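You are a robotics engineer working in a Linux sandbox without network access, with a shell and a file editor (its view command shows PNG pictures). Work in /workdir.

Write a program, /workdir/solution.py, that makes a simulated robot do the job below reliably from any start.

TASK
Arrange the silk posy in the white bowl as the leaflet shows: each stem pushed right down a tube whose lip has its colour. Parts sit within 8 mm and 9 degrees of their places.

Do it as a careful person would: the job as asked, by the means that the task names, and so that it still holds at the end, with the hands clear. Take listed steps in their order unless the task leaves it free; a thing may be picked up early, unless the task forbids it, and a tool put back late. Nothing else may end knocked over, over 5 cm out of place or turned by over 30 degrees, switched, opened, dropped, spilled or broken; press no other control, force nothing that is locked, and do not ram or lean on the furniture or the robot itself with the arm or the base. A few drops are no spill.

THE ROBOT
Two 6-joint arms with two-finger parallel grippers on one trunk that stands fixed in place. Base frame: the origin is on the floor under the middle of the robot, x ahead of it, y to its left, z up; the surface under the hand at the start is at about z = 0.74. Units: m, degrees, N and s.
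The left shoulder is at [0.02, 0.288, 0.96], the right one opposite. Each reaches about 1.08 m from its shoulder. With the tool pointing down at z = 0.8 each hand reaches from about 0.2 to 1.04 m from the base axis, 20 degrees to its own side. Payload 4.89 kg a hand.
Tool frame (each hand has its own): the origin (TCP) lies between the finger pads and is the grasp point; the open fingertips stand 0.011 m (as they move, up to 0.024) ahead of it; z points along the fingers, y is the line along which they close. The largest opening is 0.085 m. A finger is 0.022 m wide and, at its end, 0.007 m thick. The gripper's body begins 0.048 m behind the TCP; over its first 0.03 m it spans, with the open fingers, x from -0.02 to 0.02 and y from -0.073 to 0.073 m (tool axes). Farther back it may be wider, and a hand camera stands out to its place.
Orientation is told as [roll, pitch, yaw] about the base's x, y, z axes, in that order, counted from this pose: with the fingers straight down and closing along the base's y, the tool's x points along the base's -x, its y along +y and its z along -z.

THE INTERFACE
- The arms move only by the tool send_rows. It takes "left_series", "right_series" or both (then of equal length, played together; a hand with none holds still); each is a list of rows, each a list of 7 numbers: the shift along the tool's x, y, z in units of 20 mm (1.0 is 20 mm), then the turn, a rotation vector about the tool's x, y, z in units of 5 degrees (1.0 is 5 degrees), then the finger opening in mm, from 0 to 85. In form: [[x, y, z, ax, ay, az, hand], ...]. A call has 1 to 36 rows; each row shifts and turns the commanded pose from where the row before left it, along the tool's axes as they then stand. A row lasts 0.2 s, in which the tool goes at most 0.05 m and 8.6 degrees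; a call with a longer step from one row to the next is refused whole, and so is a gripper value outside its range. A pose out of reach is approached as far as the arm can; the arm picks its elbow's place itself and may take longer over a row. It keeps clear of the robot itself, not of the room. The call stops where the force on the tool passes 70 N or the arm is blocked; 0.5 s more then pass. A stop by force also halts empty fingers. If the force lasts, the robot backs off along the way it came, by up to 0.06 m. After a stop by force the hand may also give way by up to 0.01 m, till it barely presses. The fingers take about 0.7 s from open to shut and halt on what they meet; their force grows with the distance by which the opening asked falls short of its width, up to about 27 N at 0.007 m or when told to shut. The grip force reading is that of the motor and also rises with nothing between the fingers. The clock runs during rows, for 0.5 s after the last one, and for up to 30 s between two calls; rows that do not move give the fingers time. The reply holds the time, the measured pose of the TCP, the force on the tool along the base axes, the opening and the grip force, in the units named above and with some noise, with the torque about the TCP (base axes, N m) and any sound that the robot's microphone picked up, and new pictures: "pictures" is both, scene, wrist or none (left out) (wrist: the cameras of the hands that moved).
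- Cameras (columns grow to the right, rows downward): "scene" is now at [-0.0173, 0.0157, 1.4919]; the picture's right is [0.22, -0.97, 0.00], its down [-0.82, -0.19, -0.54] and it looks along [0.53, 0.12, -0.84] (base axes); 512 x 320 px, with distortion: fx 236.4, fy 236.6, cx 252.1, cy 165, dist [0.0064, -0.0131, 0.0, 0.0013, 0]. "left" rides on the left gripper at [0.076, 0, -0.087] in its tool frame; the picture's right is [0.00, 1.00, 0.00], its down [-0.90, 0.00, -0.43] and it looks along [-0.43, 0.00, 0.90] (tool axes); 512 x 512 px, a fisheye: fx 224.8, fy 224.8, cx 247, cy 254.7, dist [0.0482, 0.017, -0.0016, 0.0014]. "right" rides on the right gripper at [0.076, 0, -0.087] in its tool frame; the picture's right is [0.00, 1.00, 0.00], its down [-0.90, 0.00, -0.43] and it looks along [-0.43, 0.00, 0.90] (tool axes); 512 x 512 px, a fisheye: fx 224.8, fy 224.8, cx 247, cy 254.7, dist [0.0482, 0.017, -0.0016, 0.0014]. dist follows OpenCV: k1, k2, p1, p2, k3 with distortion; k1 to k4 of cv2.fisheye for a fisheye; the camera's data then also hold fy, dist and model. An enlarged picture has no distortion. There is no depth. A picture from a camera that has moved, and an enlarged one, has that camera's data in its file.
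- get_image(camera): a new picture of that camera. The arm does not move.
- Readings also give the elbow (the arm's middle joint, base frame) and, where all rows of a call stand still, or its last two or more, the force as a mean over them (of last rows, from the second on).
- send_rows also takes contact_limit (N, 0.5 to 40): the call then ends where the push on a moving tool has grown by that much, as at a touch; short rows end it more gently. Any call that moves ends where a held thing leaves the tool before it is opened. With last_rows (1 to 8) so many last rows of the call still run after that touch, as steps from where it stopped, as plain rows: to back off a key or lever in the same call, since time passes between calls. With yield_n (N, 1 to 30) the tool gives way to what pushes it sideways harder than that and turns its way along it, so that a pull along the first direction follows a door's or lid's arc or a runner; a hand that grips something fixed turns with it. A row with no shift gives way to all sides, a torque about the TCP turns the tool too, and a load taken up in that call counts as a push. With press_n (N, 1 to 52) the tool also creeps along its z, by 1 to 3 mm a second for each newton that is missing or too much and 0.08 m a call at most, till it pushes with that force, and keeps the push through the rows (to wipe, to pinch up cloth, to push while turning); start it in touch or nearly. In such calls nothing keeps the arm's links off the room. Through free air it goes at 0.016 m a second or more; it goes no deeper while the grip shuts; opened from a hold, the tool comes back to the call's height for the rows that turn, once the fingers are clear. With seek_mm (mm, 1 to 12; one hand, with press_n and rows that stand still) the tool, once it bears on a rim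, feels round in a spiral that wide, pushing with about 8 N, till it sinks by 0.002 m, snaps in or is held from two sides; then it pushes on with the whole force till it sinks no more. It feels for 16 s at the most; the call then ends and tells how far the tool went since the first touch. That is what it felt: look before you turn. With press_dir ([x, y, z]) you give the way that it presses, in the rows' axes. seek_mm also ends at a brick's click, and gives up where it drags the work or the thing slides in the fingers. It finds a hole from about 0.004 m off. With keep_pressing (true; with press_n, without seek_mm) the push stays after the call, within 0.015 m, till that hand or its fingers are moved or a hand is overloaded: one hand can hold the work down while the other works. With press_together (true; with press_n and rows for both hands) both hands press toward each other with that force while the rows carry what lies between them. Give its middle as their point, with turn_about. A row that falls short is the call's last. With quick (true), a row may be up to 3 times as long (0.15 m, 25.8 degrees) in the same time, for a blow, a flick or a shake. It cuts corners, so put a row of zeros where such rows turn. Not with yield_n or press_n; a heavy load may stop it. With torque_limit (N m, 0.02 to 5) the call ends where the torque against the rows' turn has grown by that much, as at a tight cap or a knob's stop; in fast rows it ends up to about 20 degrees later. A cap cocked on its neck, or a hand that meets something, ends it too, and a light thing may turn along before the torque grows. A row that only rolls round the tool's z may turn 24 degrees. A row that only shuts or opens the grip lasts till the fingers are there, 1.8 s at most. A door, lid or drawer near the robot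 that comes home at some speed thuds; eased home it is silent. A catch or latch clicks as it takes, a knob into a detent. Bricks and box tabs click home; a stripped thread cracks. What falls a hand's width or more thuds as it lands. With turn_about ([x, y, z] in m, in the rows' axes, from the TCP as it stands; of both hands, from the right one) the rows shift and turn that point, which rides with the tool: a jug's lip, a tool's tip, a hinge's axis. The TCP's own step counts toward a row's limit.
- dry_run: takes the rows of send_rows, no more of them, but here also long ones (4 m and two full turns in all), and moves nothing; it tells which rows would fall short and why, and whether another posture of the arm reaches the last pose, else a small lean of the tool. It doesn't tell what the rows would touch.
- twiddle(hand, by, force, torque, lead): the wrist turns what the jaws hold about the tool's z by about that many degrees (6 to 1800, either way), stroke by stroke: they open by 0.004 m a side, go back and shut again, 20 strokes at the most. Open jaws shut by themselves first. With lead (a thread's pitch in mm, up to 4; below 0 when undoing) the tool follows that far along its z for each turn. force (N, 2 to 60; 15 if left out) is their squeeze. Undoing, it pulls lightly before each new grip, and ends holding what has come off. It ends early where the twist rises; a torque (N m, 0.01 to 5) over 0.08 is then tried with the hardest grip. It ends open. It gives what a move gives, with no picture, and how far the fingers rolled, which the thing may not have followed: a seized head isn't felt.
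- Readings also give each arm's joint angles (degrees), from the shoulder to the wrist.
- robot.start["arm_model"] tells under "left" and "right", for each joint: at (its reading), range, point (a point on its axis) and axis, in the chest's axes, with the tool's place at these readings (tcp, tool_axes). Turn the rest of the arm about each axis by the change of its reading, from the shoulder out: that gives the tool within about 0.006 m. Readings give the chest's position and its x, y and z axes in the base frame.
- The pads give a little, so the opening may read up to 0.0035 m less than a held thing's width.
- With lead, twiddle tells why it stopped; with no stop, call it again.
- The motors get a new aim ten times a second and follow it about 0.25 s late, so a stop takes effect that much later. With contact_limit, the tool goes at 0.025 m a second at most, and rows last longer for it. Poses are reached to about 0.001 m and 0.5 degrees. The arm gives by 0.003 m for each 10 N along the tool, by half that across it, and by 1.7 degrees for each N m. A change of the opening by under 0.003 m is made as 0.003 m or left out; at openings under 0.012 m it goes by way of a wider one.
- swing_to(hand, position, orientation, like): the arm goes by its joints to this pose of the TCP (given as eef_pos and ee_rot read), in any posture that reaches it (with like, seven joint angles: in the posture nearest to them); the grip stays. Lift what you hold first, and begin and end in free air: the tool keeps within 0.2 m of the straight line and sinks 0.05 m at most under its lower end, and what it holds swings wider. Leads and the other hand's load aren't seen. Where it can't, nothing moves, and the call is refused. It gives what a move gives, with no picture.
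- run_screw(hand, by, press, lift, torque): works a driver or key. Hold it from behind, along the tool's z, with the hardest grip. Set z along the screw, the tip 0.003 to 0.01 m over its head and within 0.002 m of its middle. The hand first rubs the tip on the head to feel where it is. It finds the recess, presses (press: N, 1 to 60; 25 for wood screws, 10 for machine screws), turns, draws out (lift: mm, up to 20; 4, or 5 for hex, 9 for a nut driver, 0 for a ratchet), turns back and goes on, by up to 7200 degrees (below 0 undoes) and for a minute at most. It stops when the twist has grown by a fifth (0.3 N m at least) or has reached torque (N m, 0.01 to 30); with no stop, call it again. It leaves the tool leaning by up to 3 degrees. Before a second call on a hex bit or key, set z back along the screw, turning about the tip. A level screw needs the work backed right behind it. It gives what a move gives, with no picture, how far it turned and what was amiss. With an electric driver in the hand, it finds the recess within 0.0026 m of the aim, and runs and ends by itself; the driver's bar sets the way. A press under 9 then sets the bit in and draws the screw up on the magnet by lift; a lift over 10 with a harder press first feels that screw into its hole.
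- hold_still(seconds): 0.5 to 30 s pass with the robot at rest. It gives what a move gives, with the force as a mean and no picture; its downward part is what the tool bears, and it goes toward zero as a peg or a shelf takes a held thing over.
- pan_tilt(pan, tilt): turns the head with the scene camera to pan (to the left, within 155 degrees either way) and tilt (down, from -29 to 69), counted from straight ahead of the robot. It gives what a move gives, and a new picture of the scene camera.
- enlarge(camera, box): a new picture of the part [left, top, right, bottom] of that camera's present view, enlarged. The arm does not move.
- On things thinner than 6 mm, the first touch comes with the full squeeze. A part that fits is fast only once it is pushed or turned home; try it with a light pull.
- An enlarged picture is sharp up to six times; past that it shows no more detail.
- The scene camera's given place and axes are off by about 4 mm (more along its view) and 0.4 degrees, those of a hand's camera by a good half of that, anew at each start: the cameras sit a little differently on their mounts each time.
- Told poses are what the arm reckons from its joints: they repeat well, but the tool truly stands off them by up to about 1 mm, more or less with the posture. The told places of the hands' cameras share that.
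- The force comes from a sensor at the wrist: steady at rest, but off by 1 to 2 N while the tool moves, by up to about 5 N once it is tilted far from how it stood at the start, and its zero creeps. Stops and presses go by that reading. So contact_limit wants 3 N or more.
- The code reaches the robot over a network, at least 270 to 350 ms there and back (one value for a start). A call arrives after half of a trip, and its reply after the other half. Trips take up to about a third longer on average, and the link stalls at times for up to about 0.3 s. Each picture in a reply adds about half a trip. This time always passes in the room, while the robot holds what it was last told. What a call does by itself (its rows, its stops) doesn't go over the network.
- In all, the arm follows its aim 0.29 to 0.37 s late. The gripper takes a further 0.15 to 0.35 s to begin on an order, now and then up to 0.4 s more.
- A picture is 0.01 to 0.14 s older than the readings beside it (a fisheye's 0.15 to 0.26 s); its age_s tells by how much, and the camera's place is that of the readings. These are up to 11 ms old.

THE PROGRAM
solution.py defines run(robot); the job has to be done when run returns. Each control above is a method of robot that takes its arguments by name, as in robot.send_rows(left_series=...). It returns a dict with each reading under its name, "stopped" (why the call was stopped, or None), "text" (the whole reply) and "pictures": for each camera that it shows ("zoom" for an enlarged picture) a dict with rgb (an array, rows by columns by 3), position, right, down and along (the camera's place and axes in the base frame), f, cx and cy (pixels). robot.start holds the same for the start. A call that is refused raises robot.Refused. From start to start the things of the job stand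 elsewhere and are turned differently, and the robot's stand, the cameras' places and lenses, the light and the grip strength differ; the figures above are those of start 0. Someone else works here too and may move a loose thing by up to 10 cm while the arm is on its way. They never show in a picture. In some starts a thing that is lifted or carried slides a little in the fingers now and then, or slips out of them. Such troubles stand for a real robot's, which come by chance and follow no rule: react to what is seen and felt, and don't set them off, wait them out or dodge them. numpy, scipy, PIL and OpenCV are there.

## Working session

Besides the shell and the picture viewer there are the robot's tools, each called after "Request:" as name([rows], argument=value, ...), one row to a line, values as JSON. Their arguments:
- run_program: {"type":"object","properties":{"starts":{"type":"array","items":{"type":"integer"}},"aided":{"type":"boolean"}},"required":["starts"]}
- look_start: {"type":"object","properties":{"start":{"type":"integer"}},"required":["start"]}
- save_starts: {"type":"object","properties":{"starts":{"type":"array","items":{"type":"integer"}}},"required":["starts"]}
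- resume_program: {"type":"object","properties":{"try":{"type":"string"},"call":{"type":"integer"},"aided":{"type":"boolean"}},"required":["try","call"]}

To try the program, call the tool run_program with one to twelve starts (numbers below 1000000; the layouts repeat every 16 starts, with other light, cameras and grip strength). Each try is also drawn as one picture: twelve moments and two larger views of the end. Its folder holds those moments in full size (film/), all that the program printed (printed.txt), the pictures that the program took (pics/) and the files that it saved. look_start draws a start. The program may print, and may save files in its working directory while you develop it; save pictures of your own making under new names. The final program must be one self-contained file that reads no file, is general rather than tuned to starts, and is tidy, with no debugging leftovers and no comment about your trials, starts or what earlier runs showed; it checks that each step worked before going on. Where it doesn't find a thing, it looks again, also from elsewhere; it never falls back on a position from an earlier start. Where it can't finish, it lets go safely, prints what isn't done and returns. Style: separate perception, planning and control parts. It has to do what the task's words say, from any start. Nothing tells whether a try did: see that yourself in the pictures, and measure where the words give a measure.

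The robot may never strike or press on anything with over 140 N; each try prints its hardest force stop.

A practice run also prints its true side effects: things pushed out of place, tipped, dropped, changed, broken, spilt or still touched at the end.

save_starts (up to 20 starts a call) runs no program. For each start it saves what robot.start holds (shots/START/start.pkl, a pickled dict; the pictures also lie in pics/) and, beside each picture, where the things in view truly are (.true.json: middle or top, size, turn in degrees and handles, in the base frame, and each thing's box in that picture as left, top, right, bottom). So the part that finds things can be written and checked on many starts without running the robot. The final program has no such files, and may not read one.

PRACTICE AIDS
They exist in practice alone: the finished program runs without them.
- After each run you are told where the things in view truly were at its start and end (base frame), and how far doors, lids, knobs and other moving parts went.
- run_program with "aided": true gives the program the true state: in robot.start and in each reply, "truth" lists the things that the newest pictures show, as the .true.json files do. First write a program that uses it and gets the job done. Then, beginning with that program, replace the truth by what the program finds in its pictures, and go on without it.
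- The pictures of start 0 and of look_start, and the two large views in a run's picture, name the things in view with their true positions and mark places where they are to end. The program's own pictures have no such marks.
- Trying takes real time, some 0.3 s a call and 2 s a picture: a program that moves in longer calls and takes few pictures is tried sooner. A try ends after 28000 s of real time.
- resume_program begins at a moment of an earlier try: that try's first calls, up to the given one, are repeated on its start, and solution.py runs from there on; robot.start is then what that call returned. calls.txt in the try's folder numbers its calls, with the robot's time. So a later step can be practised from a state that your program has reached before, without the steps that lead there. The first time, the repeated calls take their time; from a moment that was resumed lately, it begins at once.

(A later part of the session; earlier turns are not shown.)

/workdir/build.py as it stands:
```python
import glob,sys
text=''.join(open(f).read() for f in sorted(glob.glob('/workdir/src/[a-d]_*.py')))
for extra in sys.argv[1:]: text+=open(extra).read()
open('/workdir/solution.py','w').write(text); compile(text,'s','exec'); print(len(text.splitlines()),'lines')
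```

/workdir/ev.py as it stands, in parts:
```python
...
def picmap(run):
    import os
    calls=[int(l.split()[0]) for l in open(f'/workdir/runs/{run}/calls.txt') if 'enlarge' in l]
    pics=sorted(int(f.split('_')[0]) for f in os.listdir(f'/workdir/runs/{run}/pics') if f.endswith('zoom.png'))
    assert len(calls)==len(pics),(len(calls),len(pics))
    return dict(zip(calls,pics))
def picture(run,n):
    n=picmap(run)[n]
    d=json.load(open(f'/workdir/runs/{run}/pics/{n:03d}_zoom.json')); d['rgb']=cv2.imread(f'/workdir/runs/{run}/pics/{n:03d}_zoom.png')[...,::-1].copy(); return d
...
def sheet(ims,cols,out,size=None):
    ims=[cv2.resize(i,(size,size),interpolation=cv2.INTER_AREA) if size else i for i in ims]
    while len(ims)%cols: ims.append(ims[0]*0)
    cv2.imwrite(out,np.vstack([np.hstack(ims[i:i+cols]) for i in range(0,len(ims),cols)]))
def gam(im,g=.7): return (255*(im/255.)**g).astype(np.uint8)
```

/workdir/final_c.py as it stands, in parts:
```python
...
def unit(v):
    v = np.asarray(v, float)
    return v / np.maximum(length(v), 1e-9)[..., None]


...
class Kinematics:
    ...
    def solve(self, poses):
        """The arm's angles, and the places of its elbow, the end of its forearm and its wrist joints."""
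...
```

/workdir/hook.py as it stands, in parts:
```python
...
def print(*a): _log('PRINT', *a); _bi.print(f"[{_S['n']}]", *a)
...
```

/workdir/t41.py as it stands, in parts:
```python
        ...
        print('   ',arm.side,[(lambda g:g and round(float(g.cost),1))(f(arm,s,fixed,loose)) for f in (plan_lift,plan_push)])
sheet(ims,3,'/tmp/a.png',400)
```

View /tmp/red.png

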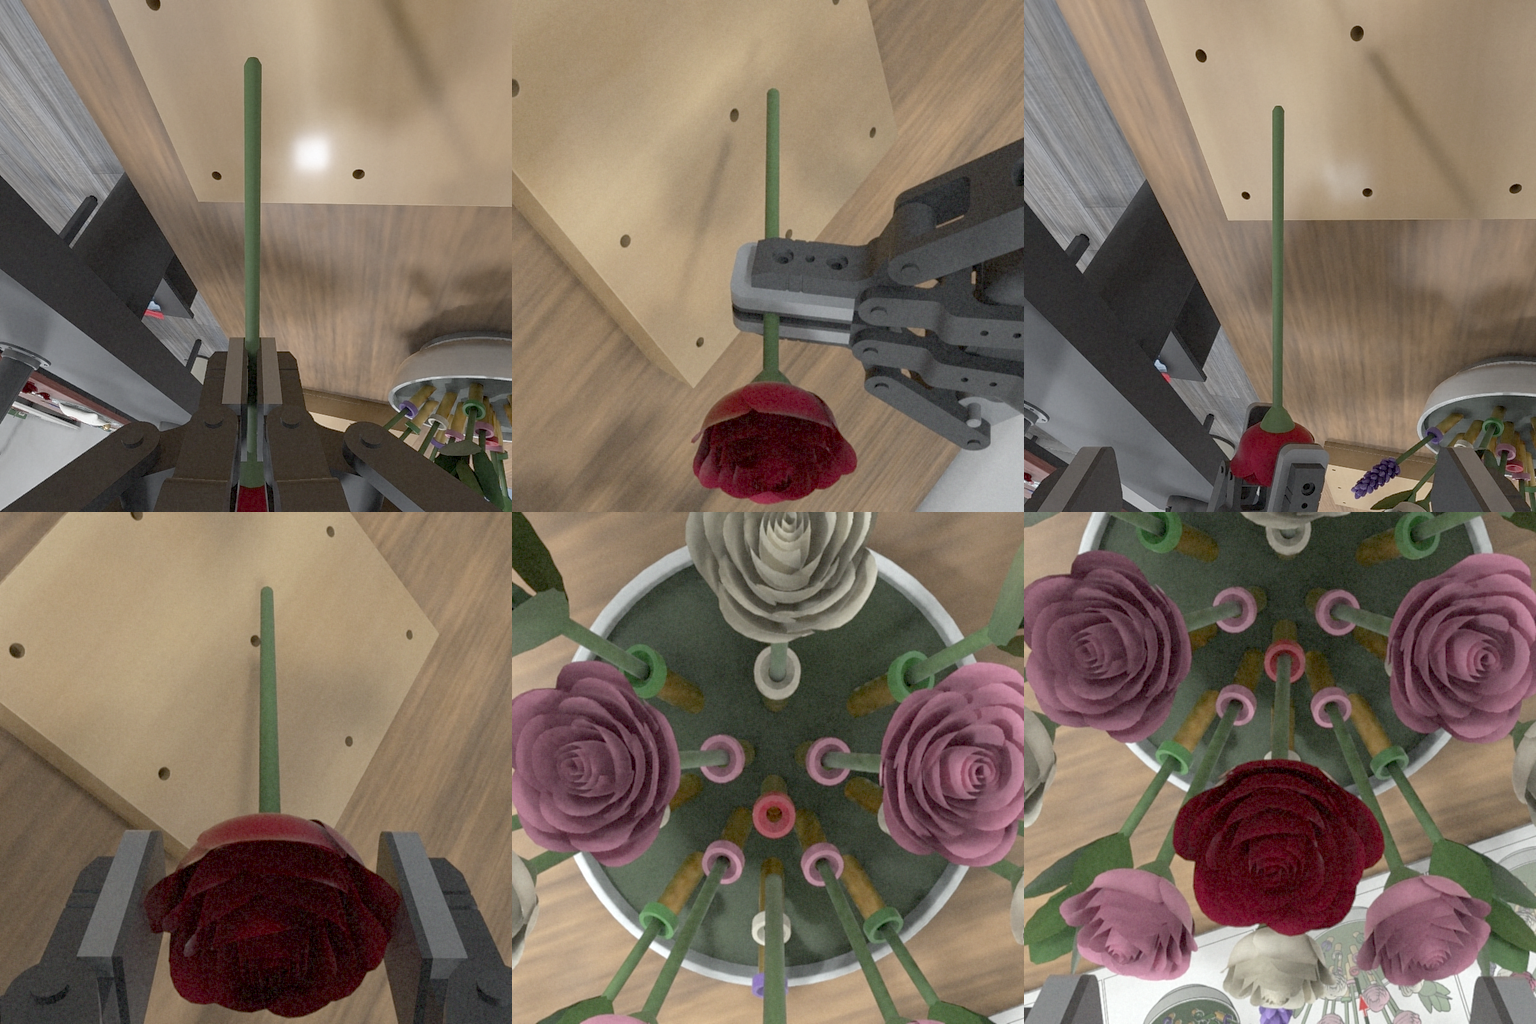

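```bash
cd /workdir; export OMP_NUM_THREADS=1; cat > t50.py <<'E'
from ev import *
run='044_start67'
def ray(n,u,v):
    p=picture(run,n); k=p['rgb'].shape[1]/512; u,v=u*k,v*k
    return np.array(p['position']),unit(np.array(p['along'])+np.array(p['right'])*(u-p['cx'])/p['f']+np.array(p['down'])*(v-p['cy'])/p['f'])
def meet(*R):
    A=sum(np.eye(3)-np.outer(d,d) for o,d in R); return np.linalg.solve(A,sum((np.eye(3)-np.outer(d,d))@o for o,d in R))
tip=meet(ray(889,253,59),ray(890,261,90))
def normal(n,a,b): return np.cross(ray(n,*a)[1],ray(n,*b)[1])
ax=unit(np.cross(normal(889,(253,59),(252,450)),normal(890,(261,90),(259,370)))); ax*=np.sign(ax[2])
for name,uv in dict(calyx=(259,372),widest=(264,452),widest2=(264,462)).items():
    o,d=ray(890,*uv); s=np.linalg.lstsq(np.c_[ax,-d],o-tip,rcond=None)[0]; print(name,round(s[0]*1000,1))
E
python3 t50.py
```

```text
calyx 128.2
widest 155.2
widest2 158.4
```

```bash
cd /workdir; cat > t51.py <<'E'
import sys,re
for run in sys.argv[1:]:
    L=[l.split() for l in open(f'runs/{run}/calls.txt')]; T=[0]+[float(l[1]) for l in L]; K=''.join({'send_rows':'s','enlarge':'e','dry_run':'d','hold_still':'h'}[l[3]] for l in L)
    print(run)
    for m in re.finditer('(?=(ssh(s{2,5})h))',K):
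        i=m.start()+3; n=len(m.group(2)); print('  pick',i+1,T[i],[round(T[j+1]-T[j],1) for j in range(i,i+n)])
    for i in range(0,len(K),150): print(i+1,K[i:i+150])
E
python3 t51.py 044_start70 044_start68
```

```text
044_start70
  pick 82 119.6 [3.6, 2.1, 2.7]
  pick 110 189.0 [3.5, 2.1, 2.7]
  pick 151 270.1 [3.5, 1.9, 2.8]
  pick 193 356.4 [3.6, 1.9, 2.7]
  pick 234 437.9 [3.6, 2.1, 2.8]
  pick 258 485.9 [3.5, 2.0, 2.7]
  pick 301 569.1 [3.6, 1.9, 2.7]
  pick 362 685.7 [3.5, 2.1, 2.7]
  pick 428 805.6 [3.5, 2.1, 2.7]
  pick 467 883.4 [3.5, 2.1, 2.8]
  pick 510 974.5 [3.5, 2.0, 2.9]
  pick 629 1171.0 [3.6, 2.1, 2.8]
  pick 681 1267.8 [3.5, 1.9, 2.8]
  pick 804 1471.8 [3.5, 2.2, 2.7]
  pick 856 1569.2 [3.5, 2.7, 2.8]
  pick 901 1660.6 [3.5, 2.2, 2.7]
  pick 955 1760.6 [3.5, 2.1, 2.8]
  pick 1007 1856.6 [3.5, 2.2, 2.7]
  pick 1061 1956.7 [3.5, 2.1, 2.7]
  pick 1116 2055.6 [3.5, 1.9, 2.9]
1 dsdsedsedsedsedsedsedsdsedsedsedsedsedsedsedsedsedsedsdsedsedsedsedsssedsedsedsshssshsdssssssdssdsedsedsedsshssshsdsdsheedsdshesssssssedsdsedsedsedssh
151 ssshsdsdsheedsdshesssssssedssdsedsedsedsshssshsdsdsheedsdshesssssssedsssedsedsedsshssshsdsssssdsedsedsedsshssshsdsdsheedsdssshesssssssedsdsedsedsedssh
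301 ssshsdsdsheedsdssshesssssssdsdsheedsdshesssssssedsedsedsedsshssshsdsdsheedsdssshessssssdsssdsheedsdssshesssssssedsdsedsedsedsshssshsdsdsheedsdshesssss
451 ssedsedsedsedsshssshsdsdsheedsdssshesssssssedsdsedsedsedsshssshsdsdsheedsdsdsheedsssssssheedsdssshesssssssedsdsedsedsedsshssssdssedsedsedsedsedsedsdse
601 dsedsedsedsedsedsedsedsedsshssshsdsdsheedsssssssheedsdssshesssssssedsedsedsedsshssshsdsdsheedsdsdssheedssdsdssheedsdsdsheedsdsdsheedsdsdssheedsdssssds
751 edsedsedsedsedsedsdsedsedsedsedsedsedsdsedsssedsedsshssshsdsdsheedsssssssheedsdssshesssssssedsedsedsedsshssshsdsdssheedssdssshesssssssedsssedsedsedssh
901 ssshsdsdsheedsssssssheedsdssshesssssssedsdsedsedsedsshssshsdsdsheedsssssssheedsdssshesssssssedsedsedsedsshssshsdsdsheedsssssssheedsdssshesssssssedsdse
1051 dsedsedsshssshsdsdssheedsssssssheedsdssshesssssssedsdsedsedsedsshssshsdsdsheedsssssssheedsdssshesssssssedsdsedsedsedsedseds
044_start68
  pick 82 119.2 [3.5, 1.8, 2.7]
  pick 128 204.0 [3.5, 2.1, 2.7]
  pick 169 286.6 [3.5, 2.2, 2.8]
  pick 210 366.3 [3.5, 2.1, 2.7]
  pick 234 428.8 [3.5, 2.1, 2.7]
  pick 277 503.4 [3.5, 2.3, 2.7]
  pick 329 592.9 [3.5, 2.0, 2.7]
  pick 368 668.8 [3.4, 2.2, 2.7]
  pick 411 754.4 [3.5, 1.9, 2.7]
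  pick 454 847.3 [3.5, 2.1, 2.7]
  pick 507 941.4 [3.5, 2.1, 2.7]
  pick 561 1038.8 [3.5, 2.1, 2.7]
  pick 613 1130.3 [3.5, 2.1, 2.7]
  pick 730 1322.4 [3.4, 2.1, 2.8]
  pick 783 1419.0 [3.5, 1.9, 2.7]
  pick 837 1516.7 [3.5, 2.1, 2.7]
  pick 890 1618.1 [3.5, 2.1, 2.7]
  pick 944 1718.2 [3.5, 1.9, 2.7]
  pick 997 1817.4 [3.5, 2.1, 2.7]
1 dsdsedsedsedsedsedsedsdsedsedsedsedsedsedsedsedsedsedsdsedsedsedsedsdsedsedsedsshssshsdsdsheedsdssshessssssssssedsssedsedsedsshssshsdsdsheedsdshesssss
151 ssedsdsedsedsedsshssshsdsdsheedsdshesssssssssedsedsedsedsshssshsdsssssdsedsedsedsshssshsdsdsheedsdssshesssssssedsssedsedsedsshssshsdsdsheedsssssssheed
301 sdssshesssssssedsedsedsedsshssshsdsdsheedsdshesssssssedsedsedsedsshssshsdsdsheedsdssshesssssssedsdsedsedsedsshssshsdsdsheedsdssshesssssssedsdsedsedsed
451 sshssshsdsdsheedsssssssheedsdssshesssssssedssedsedsedsshssshsdsdsheedsssssssheedsdssshesssssssedsdsedsedsedsshssshsdsdsheedsssssssheedsdssshesssssssed
601 sedsedsedsshssshsdsdsheedsdsdsheedsdsdsheedsdsdsheedsdsdsheedsdsdsheedsdssssdsdsedsedsedsedsedsedsdsedsedsedsedsedsedsedsedsedsshssshsdsdsheedsssssssh
751 eedsdssshesssssssedssedsedsedsshssshsdsdsheedsssssssheedsdssshesssssssedsdsedsedsedsshssshsdsdsheedsssssssheedsdssshesssssssedssedsedsedsshssshsdsdshe
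901 edsssssssheedsdssshesssssssedsdsedsedsedsshssshsdsdsheedsssssssheedsdssshesssssssedssedsedsedsshssshsdsdsheedsssssssheedsdssshesssssssedsdsedsedsedsed
1051 seds
```

```bash
cd /workdir; export OMP_NUM_THREADS=1; cat > t49.py <<'E'
from ev import *
ims=[]
for run,lo,hi in (('044_start68',620,642),('044_start70',688,712),('044_start70',845,872)):
    ns=[n for n in picmap(run) if lo<=n<=hi][:6]; print(ns)
    for n in ns:
        im=gam(picture(run,n)['rgb'][...,::-1],.7).copy(); cv2.putText(im,f'{run[-2:]} {n}',(5,30),0,1,(0,255,255),2); ims.append(im)
    while len(ims)%6: ims.append(ims[0]*0)
sheet(ims,6,'/tmp/a.png',330)
E
python3 t49.py; sed -n '/^def measure_held/,/^def /p' src/b_vision.py
```

```text
[623, 624, 632, 633, 641, 642]
[691, 692, 701, 702, 712]
[845, 848, 851, 867, 868]
def measure_held(views, stem):
    """A stem in a hand as it is near where it is expected, or None."""
    spreads = (0.002, 0.005, 0.012, 0.012, 0.02)
    tries = [refine_stem(views, stem, None, spread, 12, Template.STICK_FIRST) for spread in spreads]
    tries = [refine_stem(views, each, None, 0.0015, 12, Template.STICK_FIRST) for each in tries]
    tries = [each for each in tries if each.score > 0.4 and all(shows_tip(view, each) for view in views)]
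    return max(tries, key=lambda each: each.score - 2 * length(each.head - stem.head), default=None)


def is_seated(views, stem):
```

View /tmp/a.png

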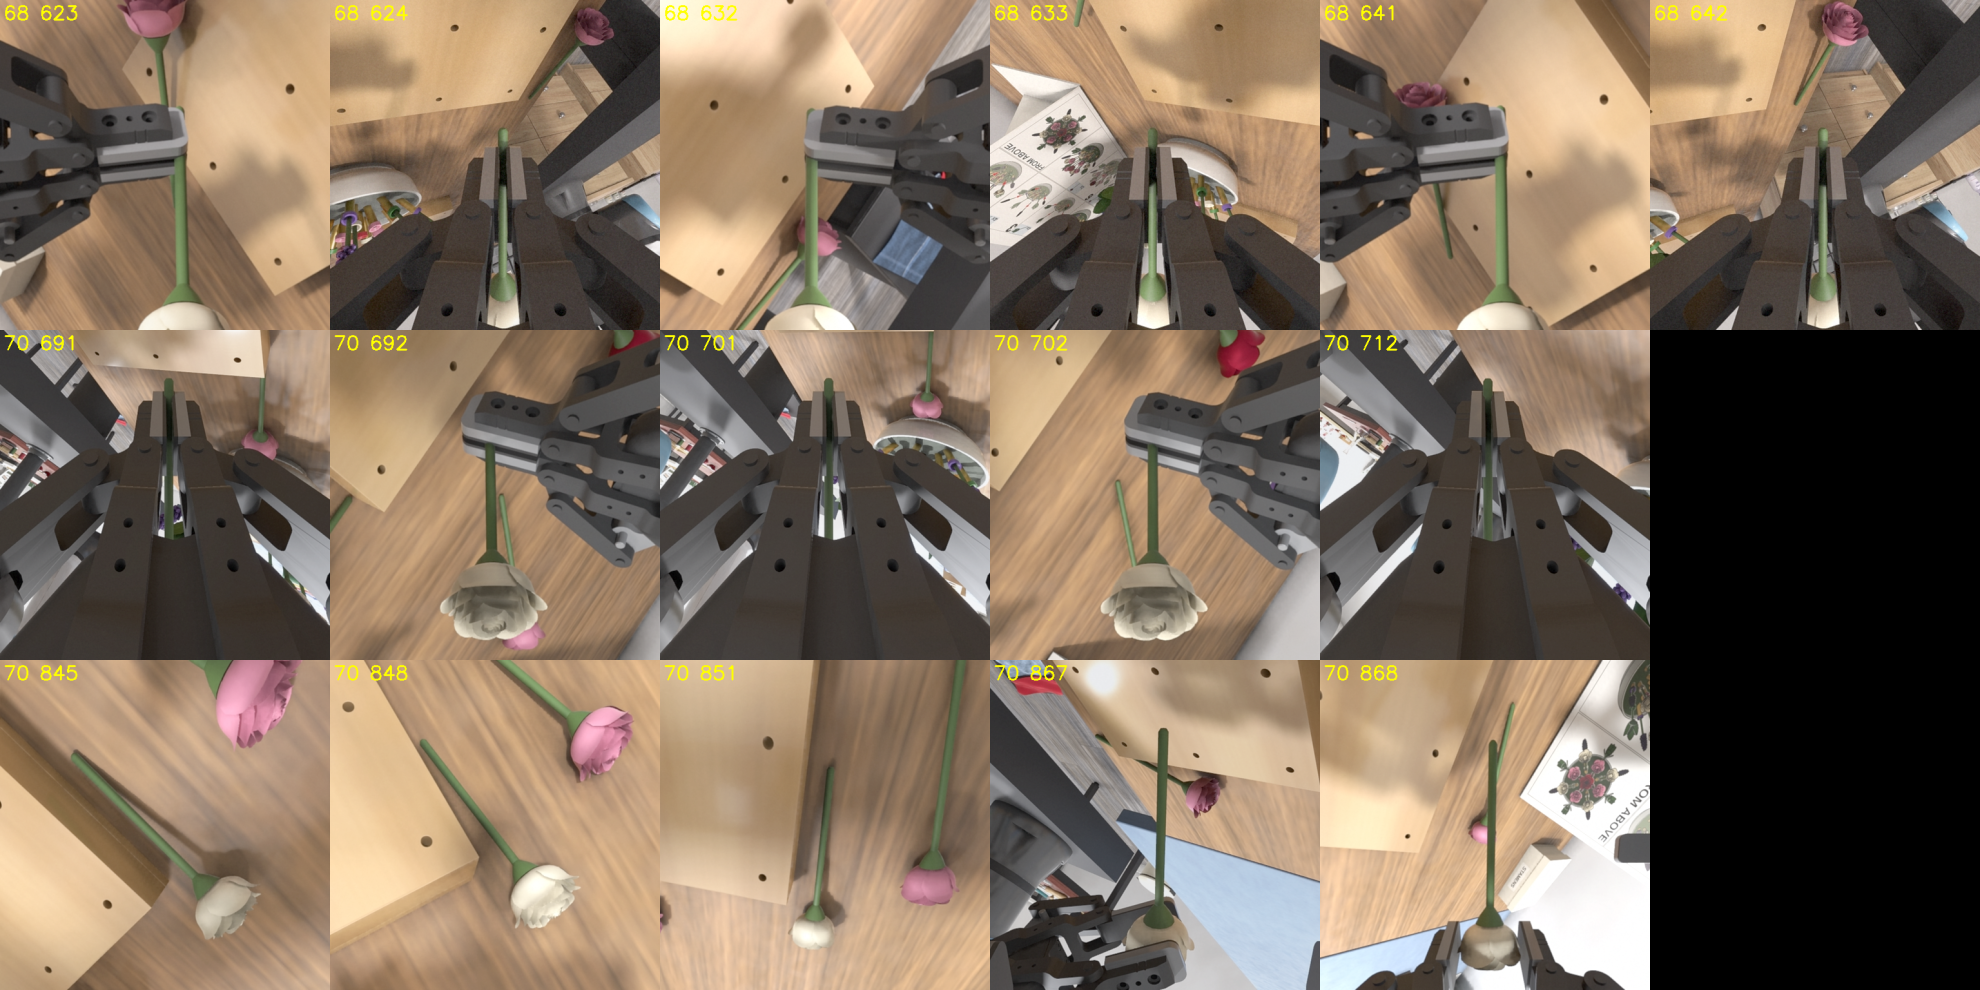

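```bash
cd /workdir; export OMP_NUM_THREADS=1; sed -n 548,572p runs/044_start70/calls.txt | awk '{printf "%s:%s:%s ", $1,$2,substr($4,1,4)}'; cat > t49.py <<'E'
from ev import *
ims=[]
for run,lo,hi in (('044_start70',548,566),('044_start70',615,630),('044_start70',668,682)):
    ns=[n for n in picmap(run) if lo<=n<=hi][-4:]; print(ns)
    for n in ns:
        im=gam(picture(run,n)['rgb'][...,::-1],.7).copy(); cv2.putText(im,f'{run[-2:]} {n}',(5,30),0,1,(0,255,255),2); ims.append(im)
    while len(ims)%4: ims.append(ims[0]*0)
sheet(ims,4,'/tmp/a.png',400)
E
python3 t49.py; sed -n '/^def shows_tip/,/^def /p' src/b_vision.py
```

```text
548:1044.2:hold 549:1044.5:enla 550:1047.7:send 551:1049.4:send 552:1053.5:send 553:1056.8:send 554:1058.1:send 555:1060.1:send 556:1062.8:send 557:1063.1:enla 558:1066.2:dry_ 559:1070.5:send 560:1070.9:dry_ 561:1075.8:send 562:1076.1:enla 563:1076.7:dry_ 564:1079.4:send 565:1079.7:enla 566:1080.2:dry_ 567:1082.4:send 568:1082.7:enla 569:1083.4:dry_ 570:1087.5:send 571:1088.8:send 572:1090.1:hold [549, 557, 562, 565]
[615, 618, 621, 624]
[670, 673, 676]
def shows_tip(view, stem):
    """Whether a stick ends about where the stem's tip appears."""
    inside, beyond = view.sample("stick", stem.at(np.outer([1, -1], [0.007, 0.01, 0.013, 0.016])))
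    return pooled(inside) - pooled(beyond) > 0.3


def measure_held(views, stem):
```

View /tmp/a.png

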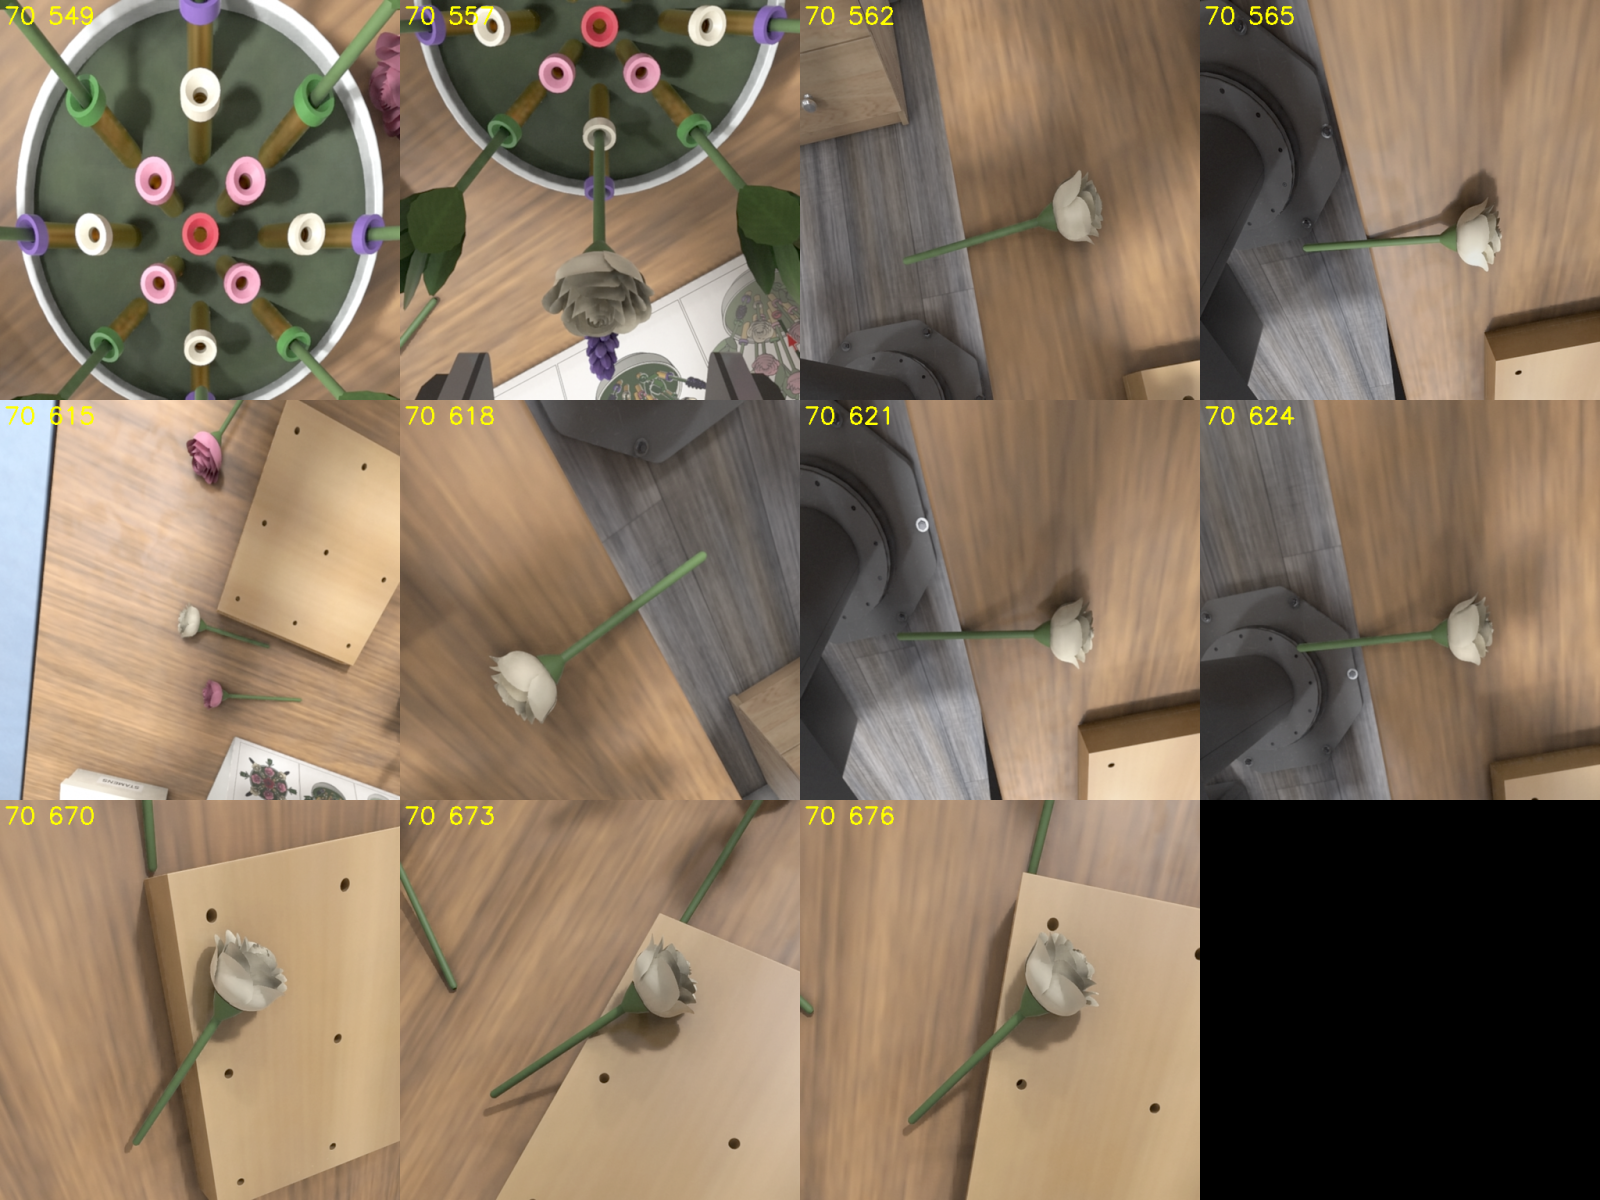

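```bash
cd /workdir; sed -n 569,580p runs/044_start70/calls.txt | awk '{printf "%s:%s:%s ", $1,$2,substr($4,1,4)}'; cat > solution.py <<'E'
def run(robot):
    print(robot.start["text"][:900])
E
```

```text
569:1083.4:dry_ 570:1087.5:send 571:1088.8:send 572:1090.1:hold 573:1093.6:send 574:1095.7:send 575:1097.1:send 576:1098.4:send 577:1098.7:dry_ 578:1101.3:send 579:1104.8:send 580:1105.1:enla 
```

Request:
resume_program(try="044_start70", call=574)

```text
start 70: the program ran to its end; ended at 1096 s after 0 calls; force stops 0; side effects: ps cream3 is still touched; picture: runs/045_start70/film.png
truly, at the start (base frame, m): posy bowl middle [0.536, 0.135, 0.779], turned 12.0 degrees; leaf sprig middle [0.325, 0.593, 0.748], turned -77.0 degrees; leaf sprig middle [0.392, -0.027, 0.801], turned 57.0 degrees; leaf sprig middle [0.636, 0.503, 0.75], turned -152.0 degrees; leaf sprig middle [0.479, -0.316, 0.75], turned -13.0 degrees; lavender stem middle [0.391, 0.394, 0.808], turned -90.0 degrees; lavender stem middle [0.392, -0.195, 0.808], turned 0.0 degrees; lavender stem middle [0.463, 0.544, 0.808], turned 90.0 degrees; lavender stem middle [0.462, -0.047, 0.808], turned 180.0 degrees; cream rose middle [0.441, 0.623, 0.752], turned -40.0 degrees; cream rose middle [0.569, -0.193, 0.752], turned 2.0 degrees; cream rose middle [0.557, 0.456, 0.774], turned -42.0 degrees; cream rose middle [0.317, 0.067, 0.747], turned 88.0 degrees; pink rose middle [0.542, 0.303, 0.751], turned -6.0 degrees; pink rose middle [0.374, -0.256, 0.752], turned 69.0 degrees; pink rose middle [0.713, 0.41, 0.751], turned 52.0 degrees
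truly, at the end (base frame, m): posy bowl middle [0.535, 0.135, 0.779], turned 11.0 degrees; leaf sprig middle [0.615, 0.153, 0.835], turned 70.0 degrees; leaf sprig middle [0.457, 0.12, 0.838], turned 1.0 degrees; leaf sprig middle [0.516, 0.215, 0.835], turned 160.0 degrees; leaf sprig middle [0.553, 0.054, 0.836], turned -15.0 degrees; lavender stem middle [0.61, 0.084, 0.834], turned 101.0 degrees; lavender stem middle [0.459, 0.185, 0.834], turned 25.0 degrees; lavender stem middle [0.585, 0.21, 0.834], turned 11.0 degrees; lavender stem middle [0.483, 0.06, 0.834], turned 46.0 degrees; cream rose middle [0.584, 0.101, 0.844], turned -37.0 degrees; cream rose middle [0.572, -0.192, 0.751], turned 2.0 degrees; cream rose middle [0.556, 0.455, 0.774], turned -43.0 degrees; cream rose middle [0.317, 0.068, 0.747], turned 89.0 degrees; pink rose middle [0.542, 0.303, 0.751], turned -6.0 degrees; pink rose middle [0.375, -0.253, 0.751], turned 69.0 degrees; pink rose middle [0.713, 0.41, 0.751], turned 52.0 degrees
t: 1095.7
left_eef_pos: [0.321, 0.0676, 0.7716]
left_ee_rot: [-0.3, -5.8, -1.5]
left_contact_force: [-2.1, 0.3, 3.3]
left_mean force: [-1.64, -0.15, 2.08]
left_moment: [0.08, -0.11, -0.02]
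left_finger_gap: 0.0048
left_finger_force: 28.6
left_joint angles: [37.5, 19.3, 0.0, 136.5, 160.6, 93.2, 35.9]
left_elbow: [0.1669, 0.329, 1.3612]
right_eef_pos: [0.4197, -0.5001, 1.0794]
right_ee_rot: [0.1, 0.0, -0.3]
right_contact_force: [0.2, -0.1, 0.4]
right_mean force: [0.17, -0.11, 0.52]
right_moment: [0.02, 0.02, 0.01]
right_finger_gap: 0.0541
right_finger_force: 0.2
right_joint angles: [-33.9, -20.2, 0.0, 115.7, 95.4, 90.0, -33.7]
right_elbow: [-0.0581, -0.332, 1.359]
left joints allow a turn about the tool's z of: [210.0, -140.0]
chest position: [-0.0002, -0.0001, 0.9601]
chest axes: [[1.0, 0.0, 0.0001], [0.0, 1.0, 0.0], [-0.0001, 0.0, 1.0]]
head pan, tilt: [19.5, 57.4]
```

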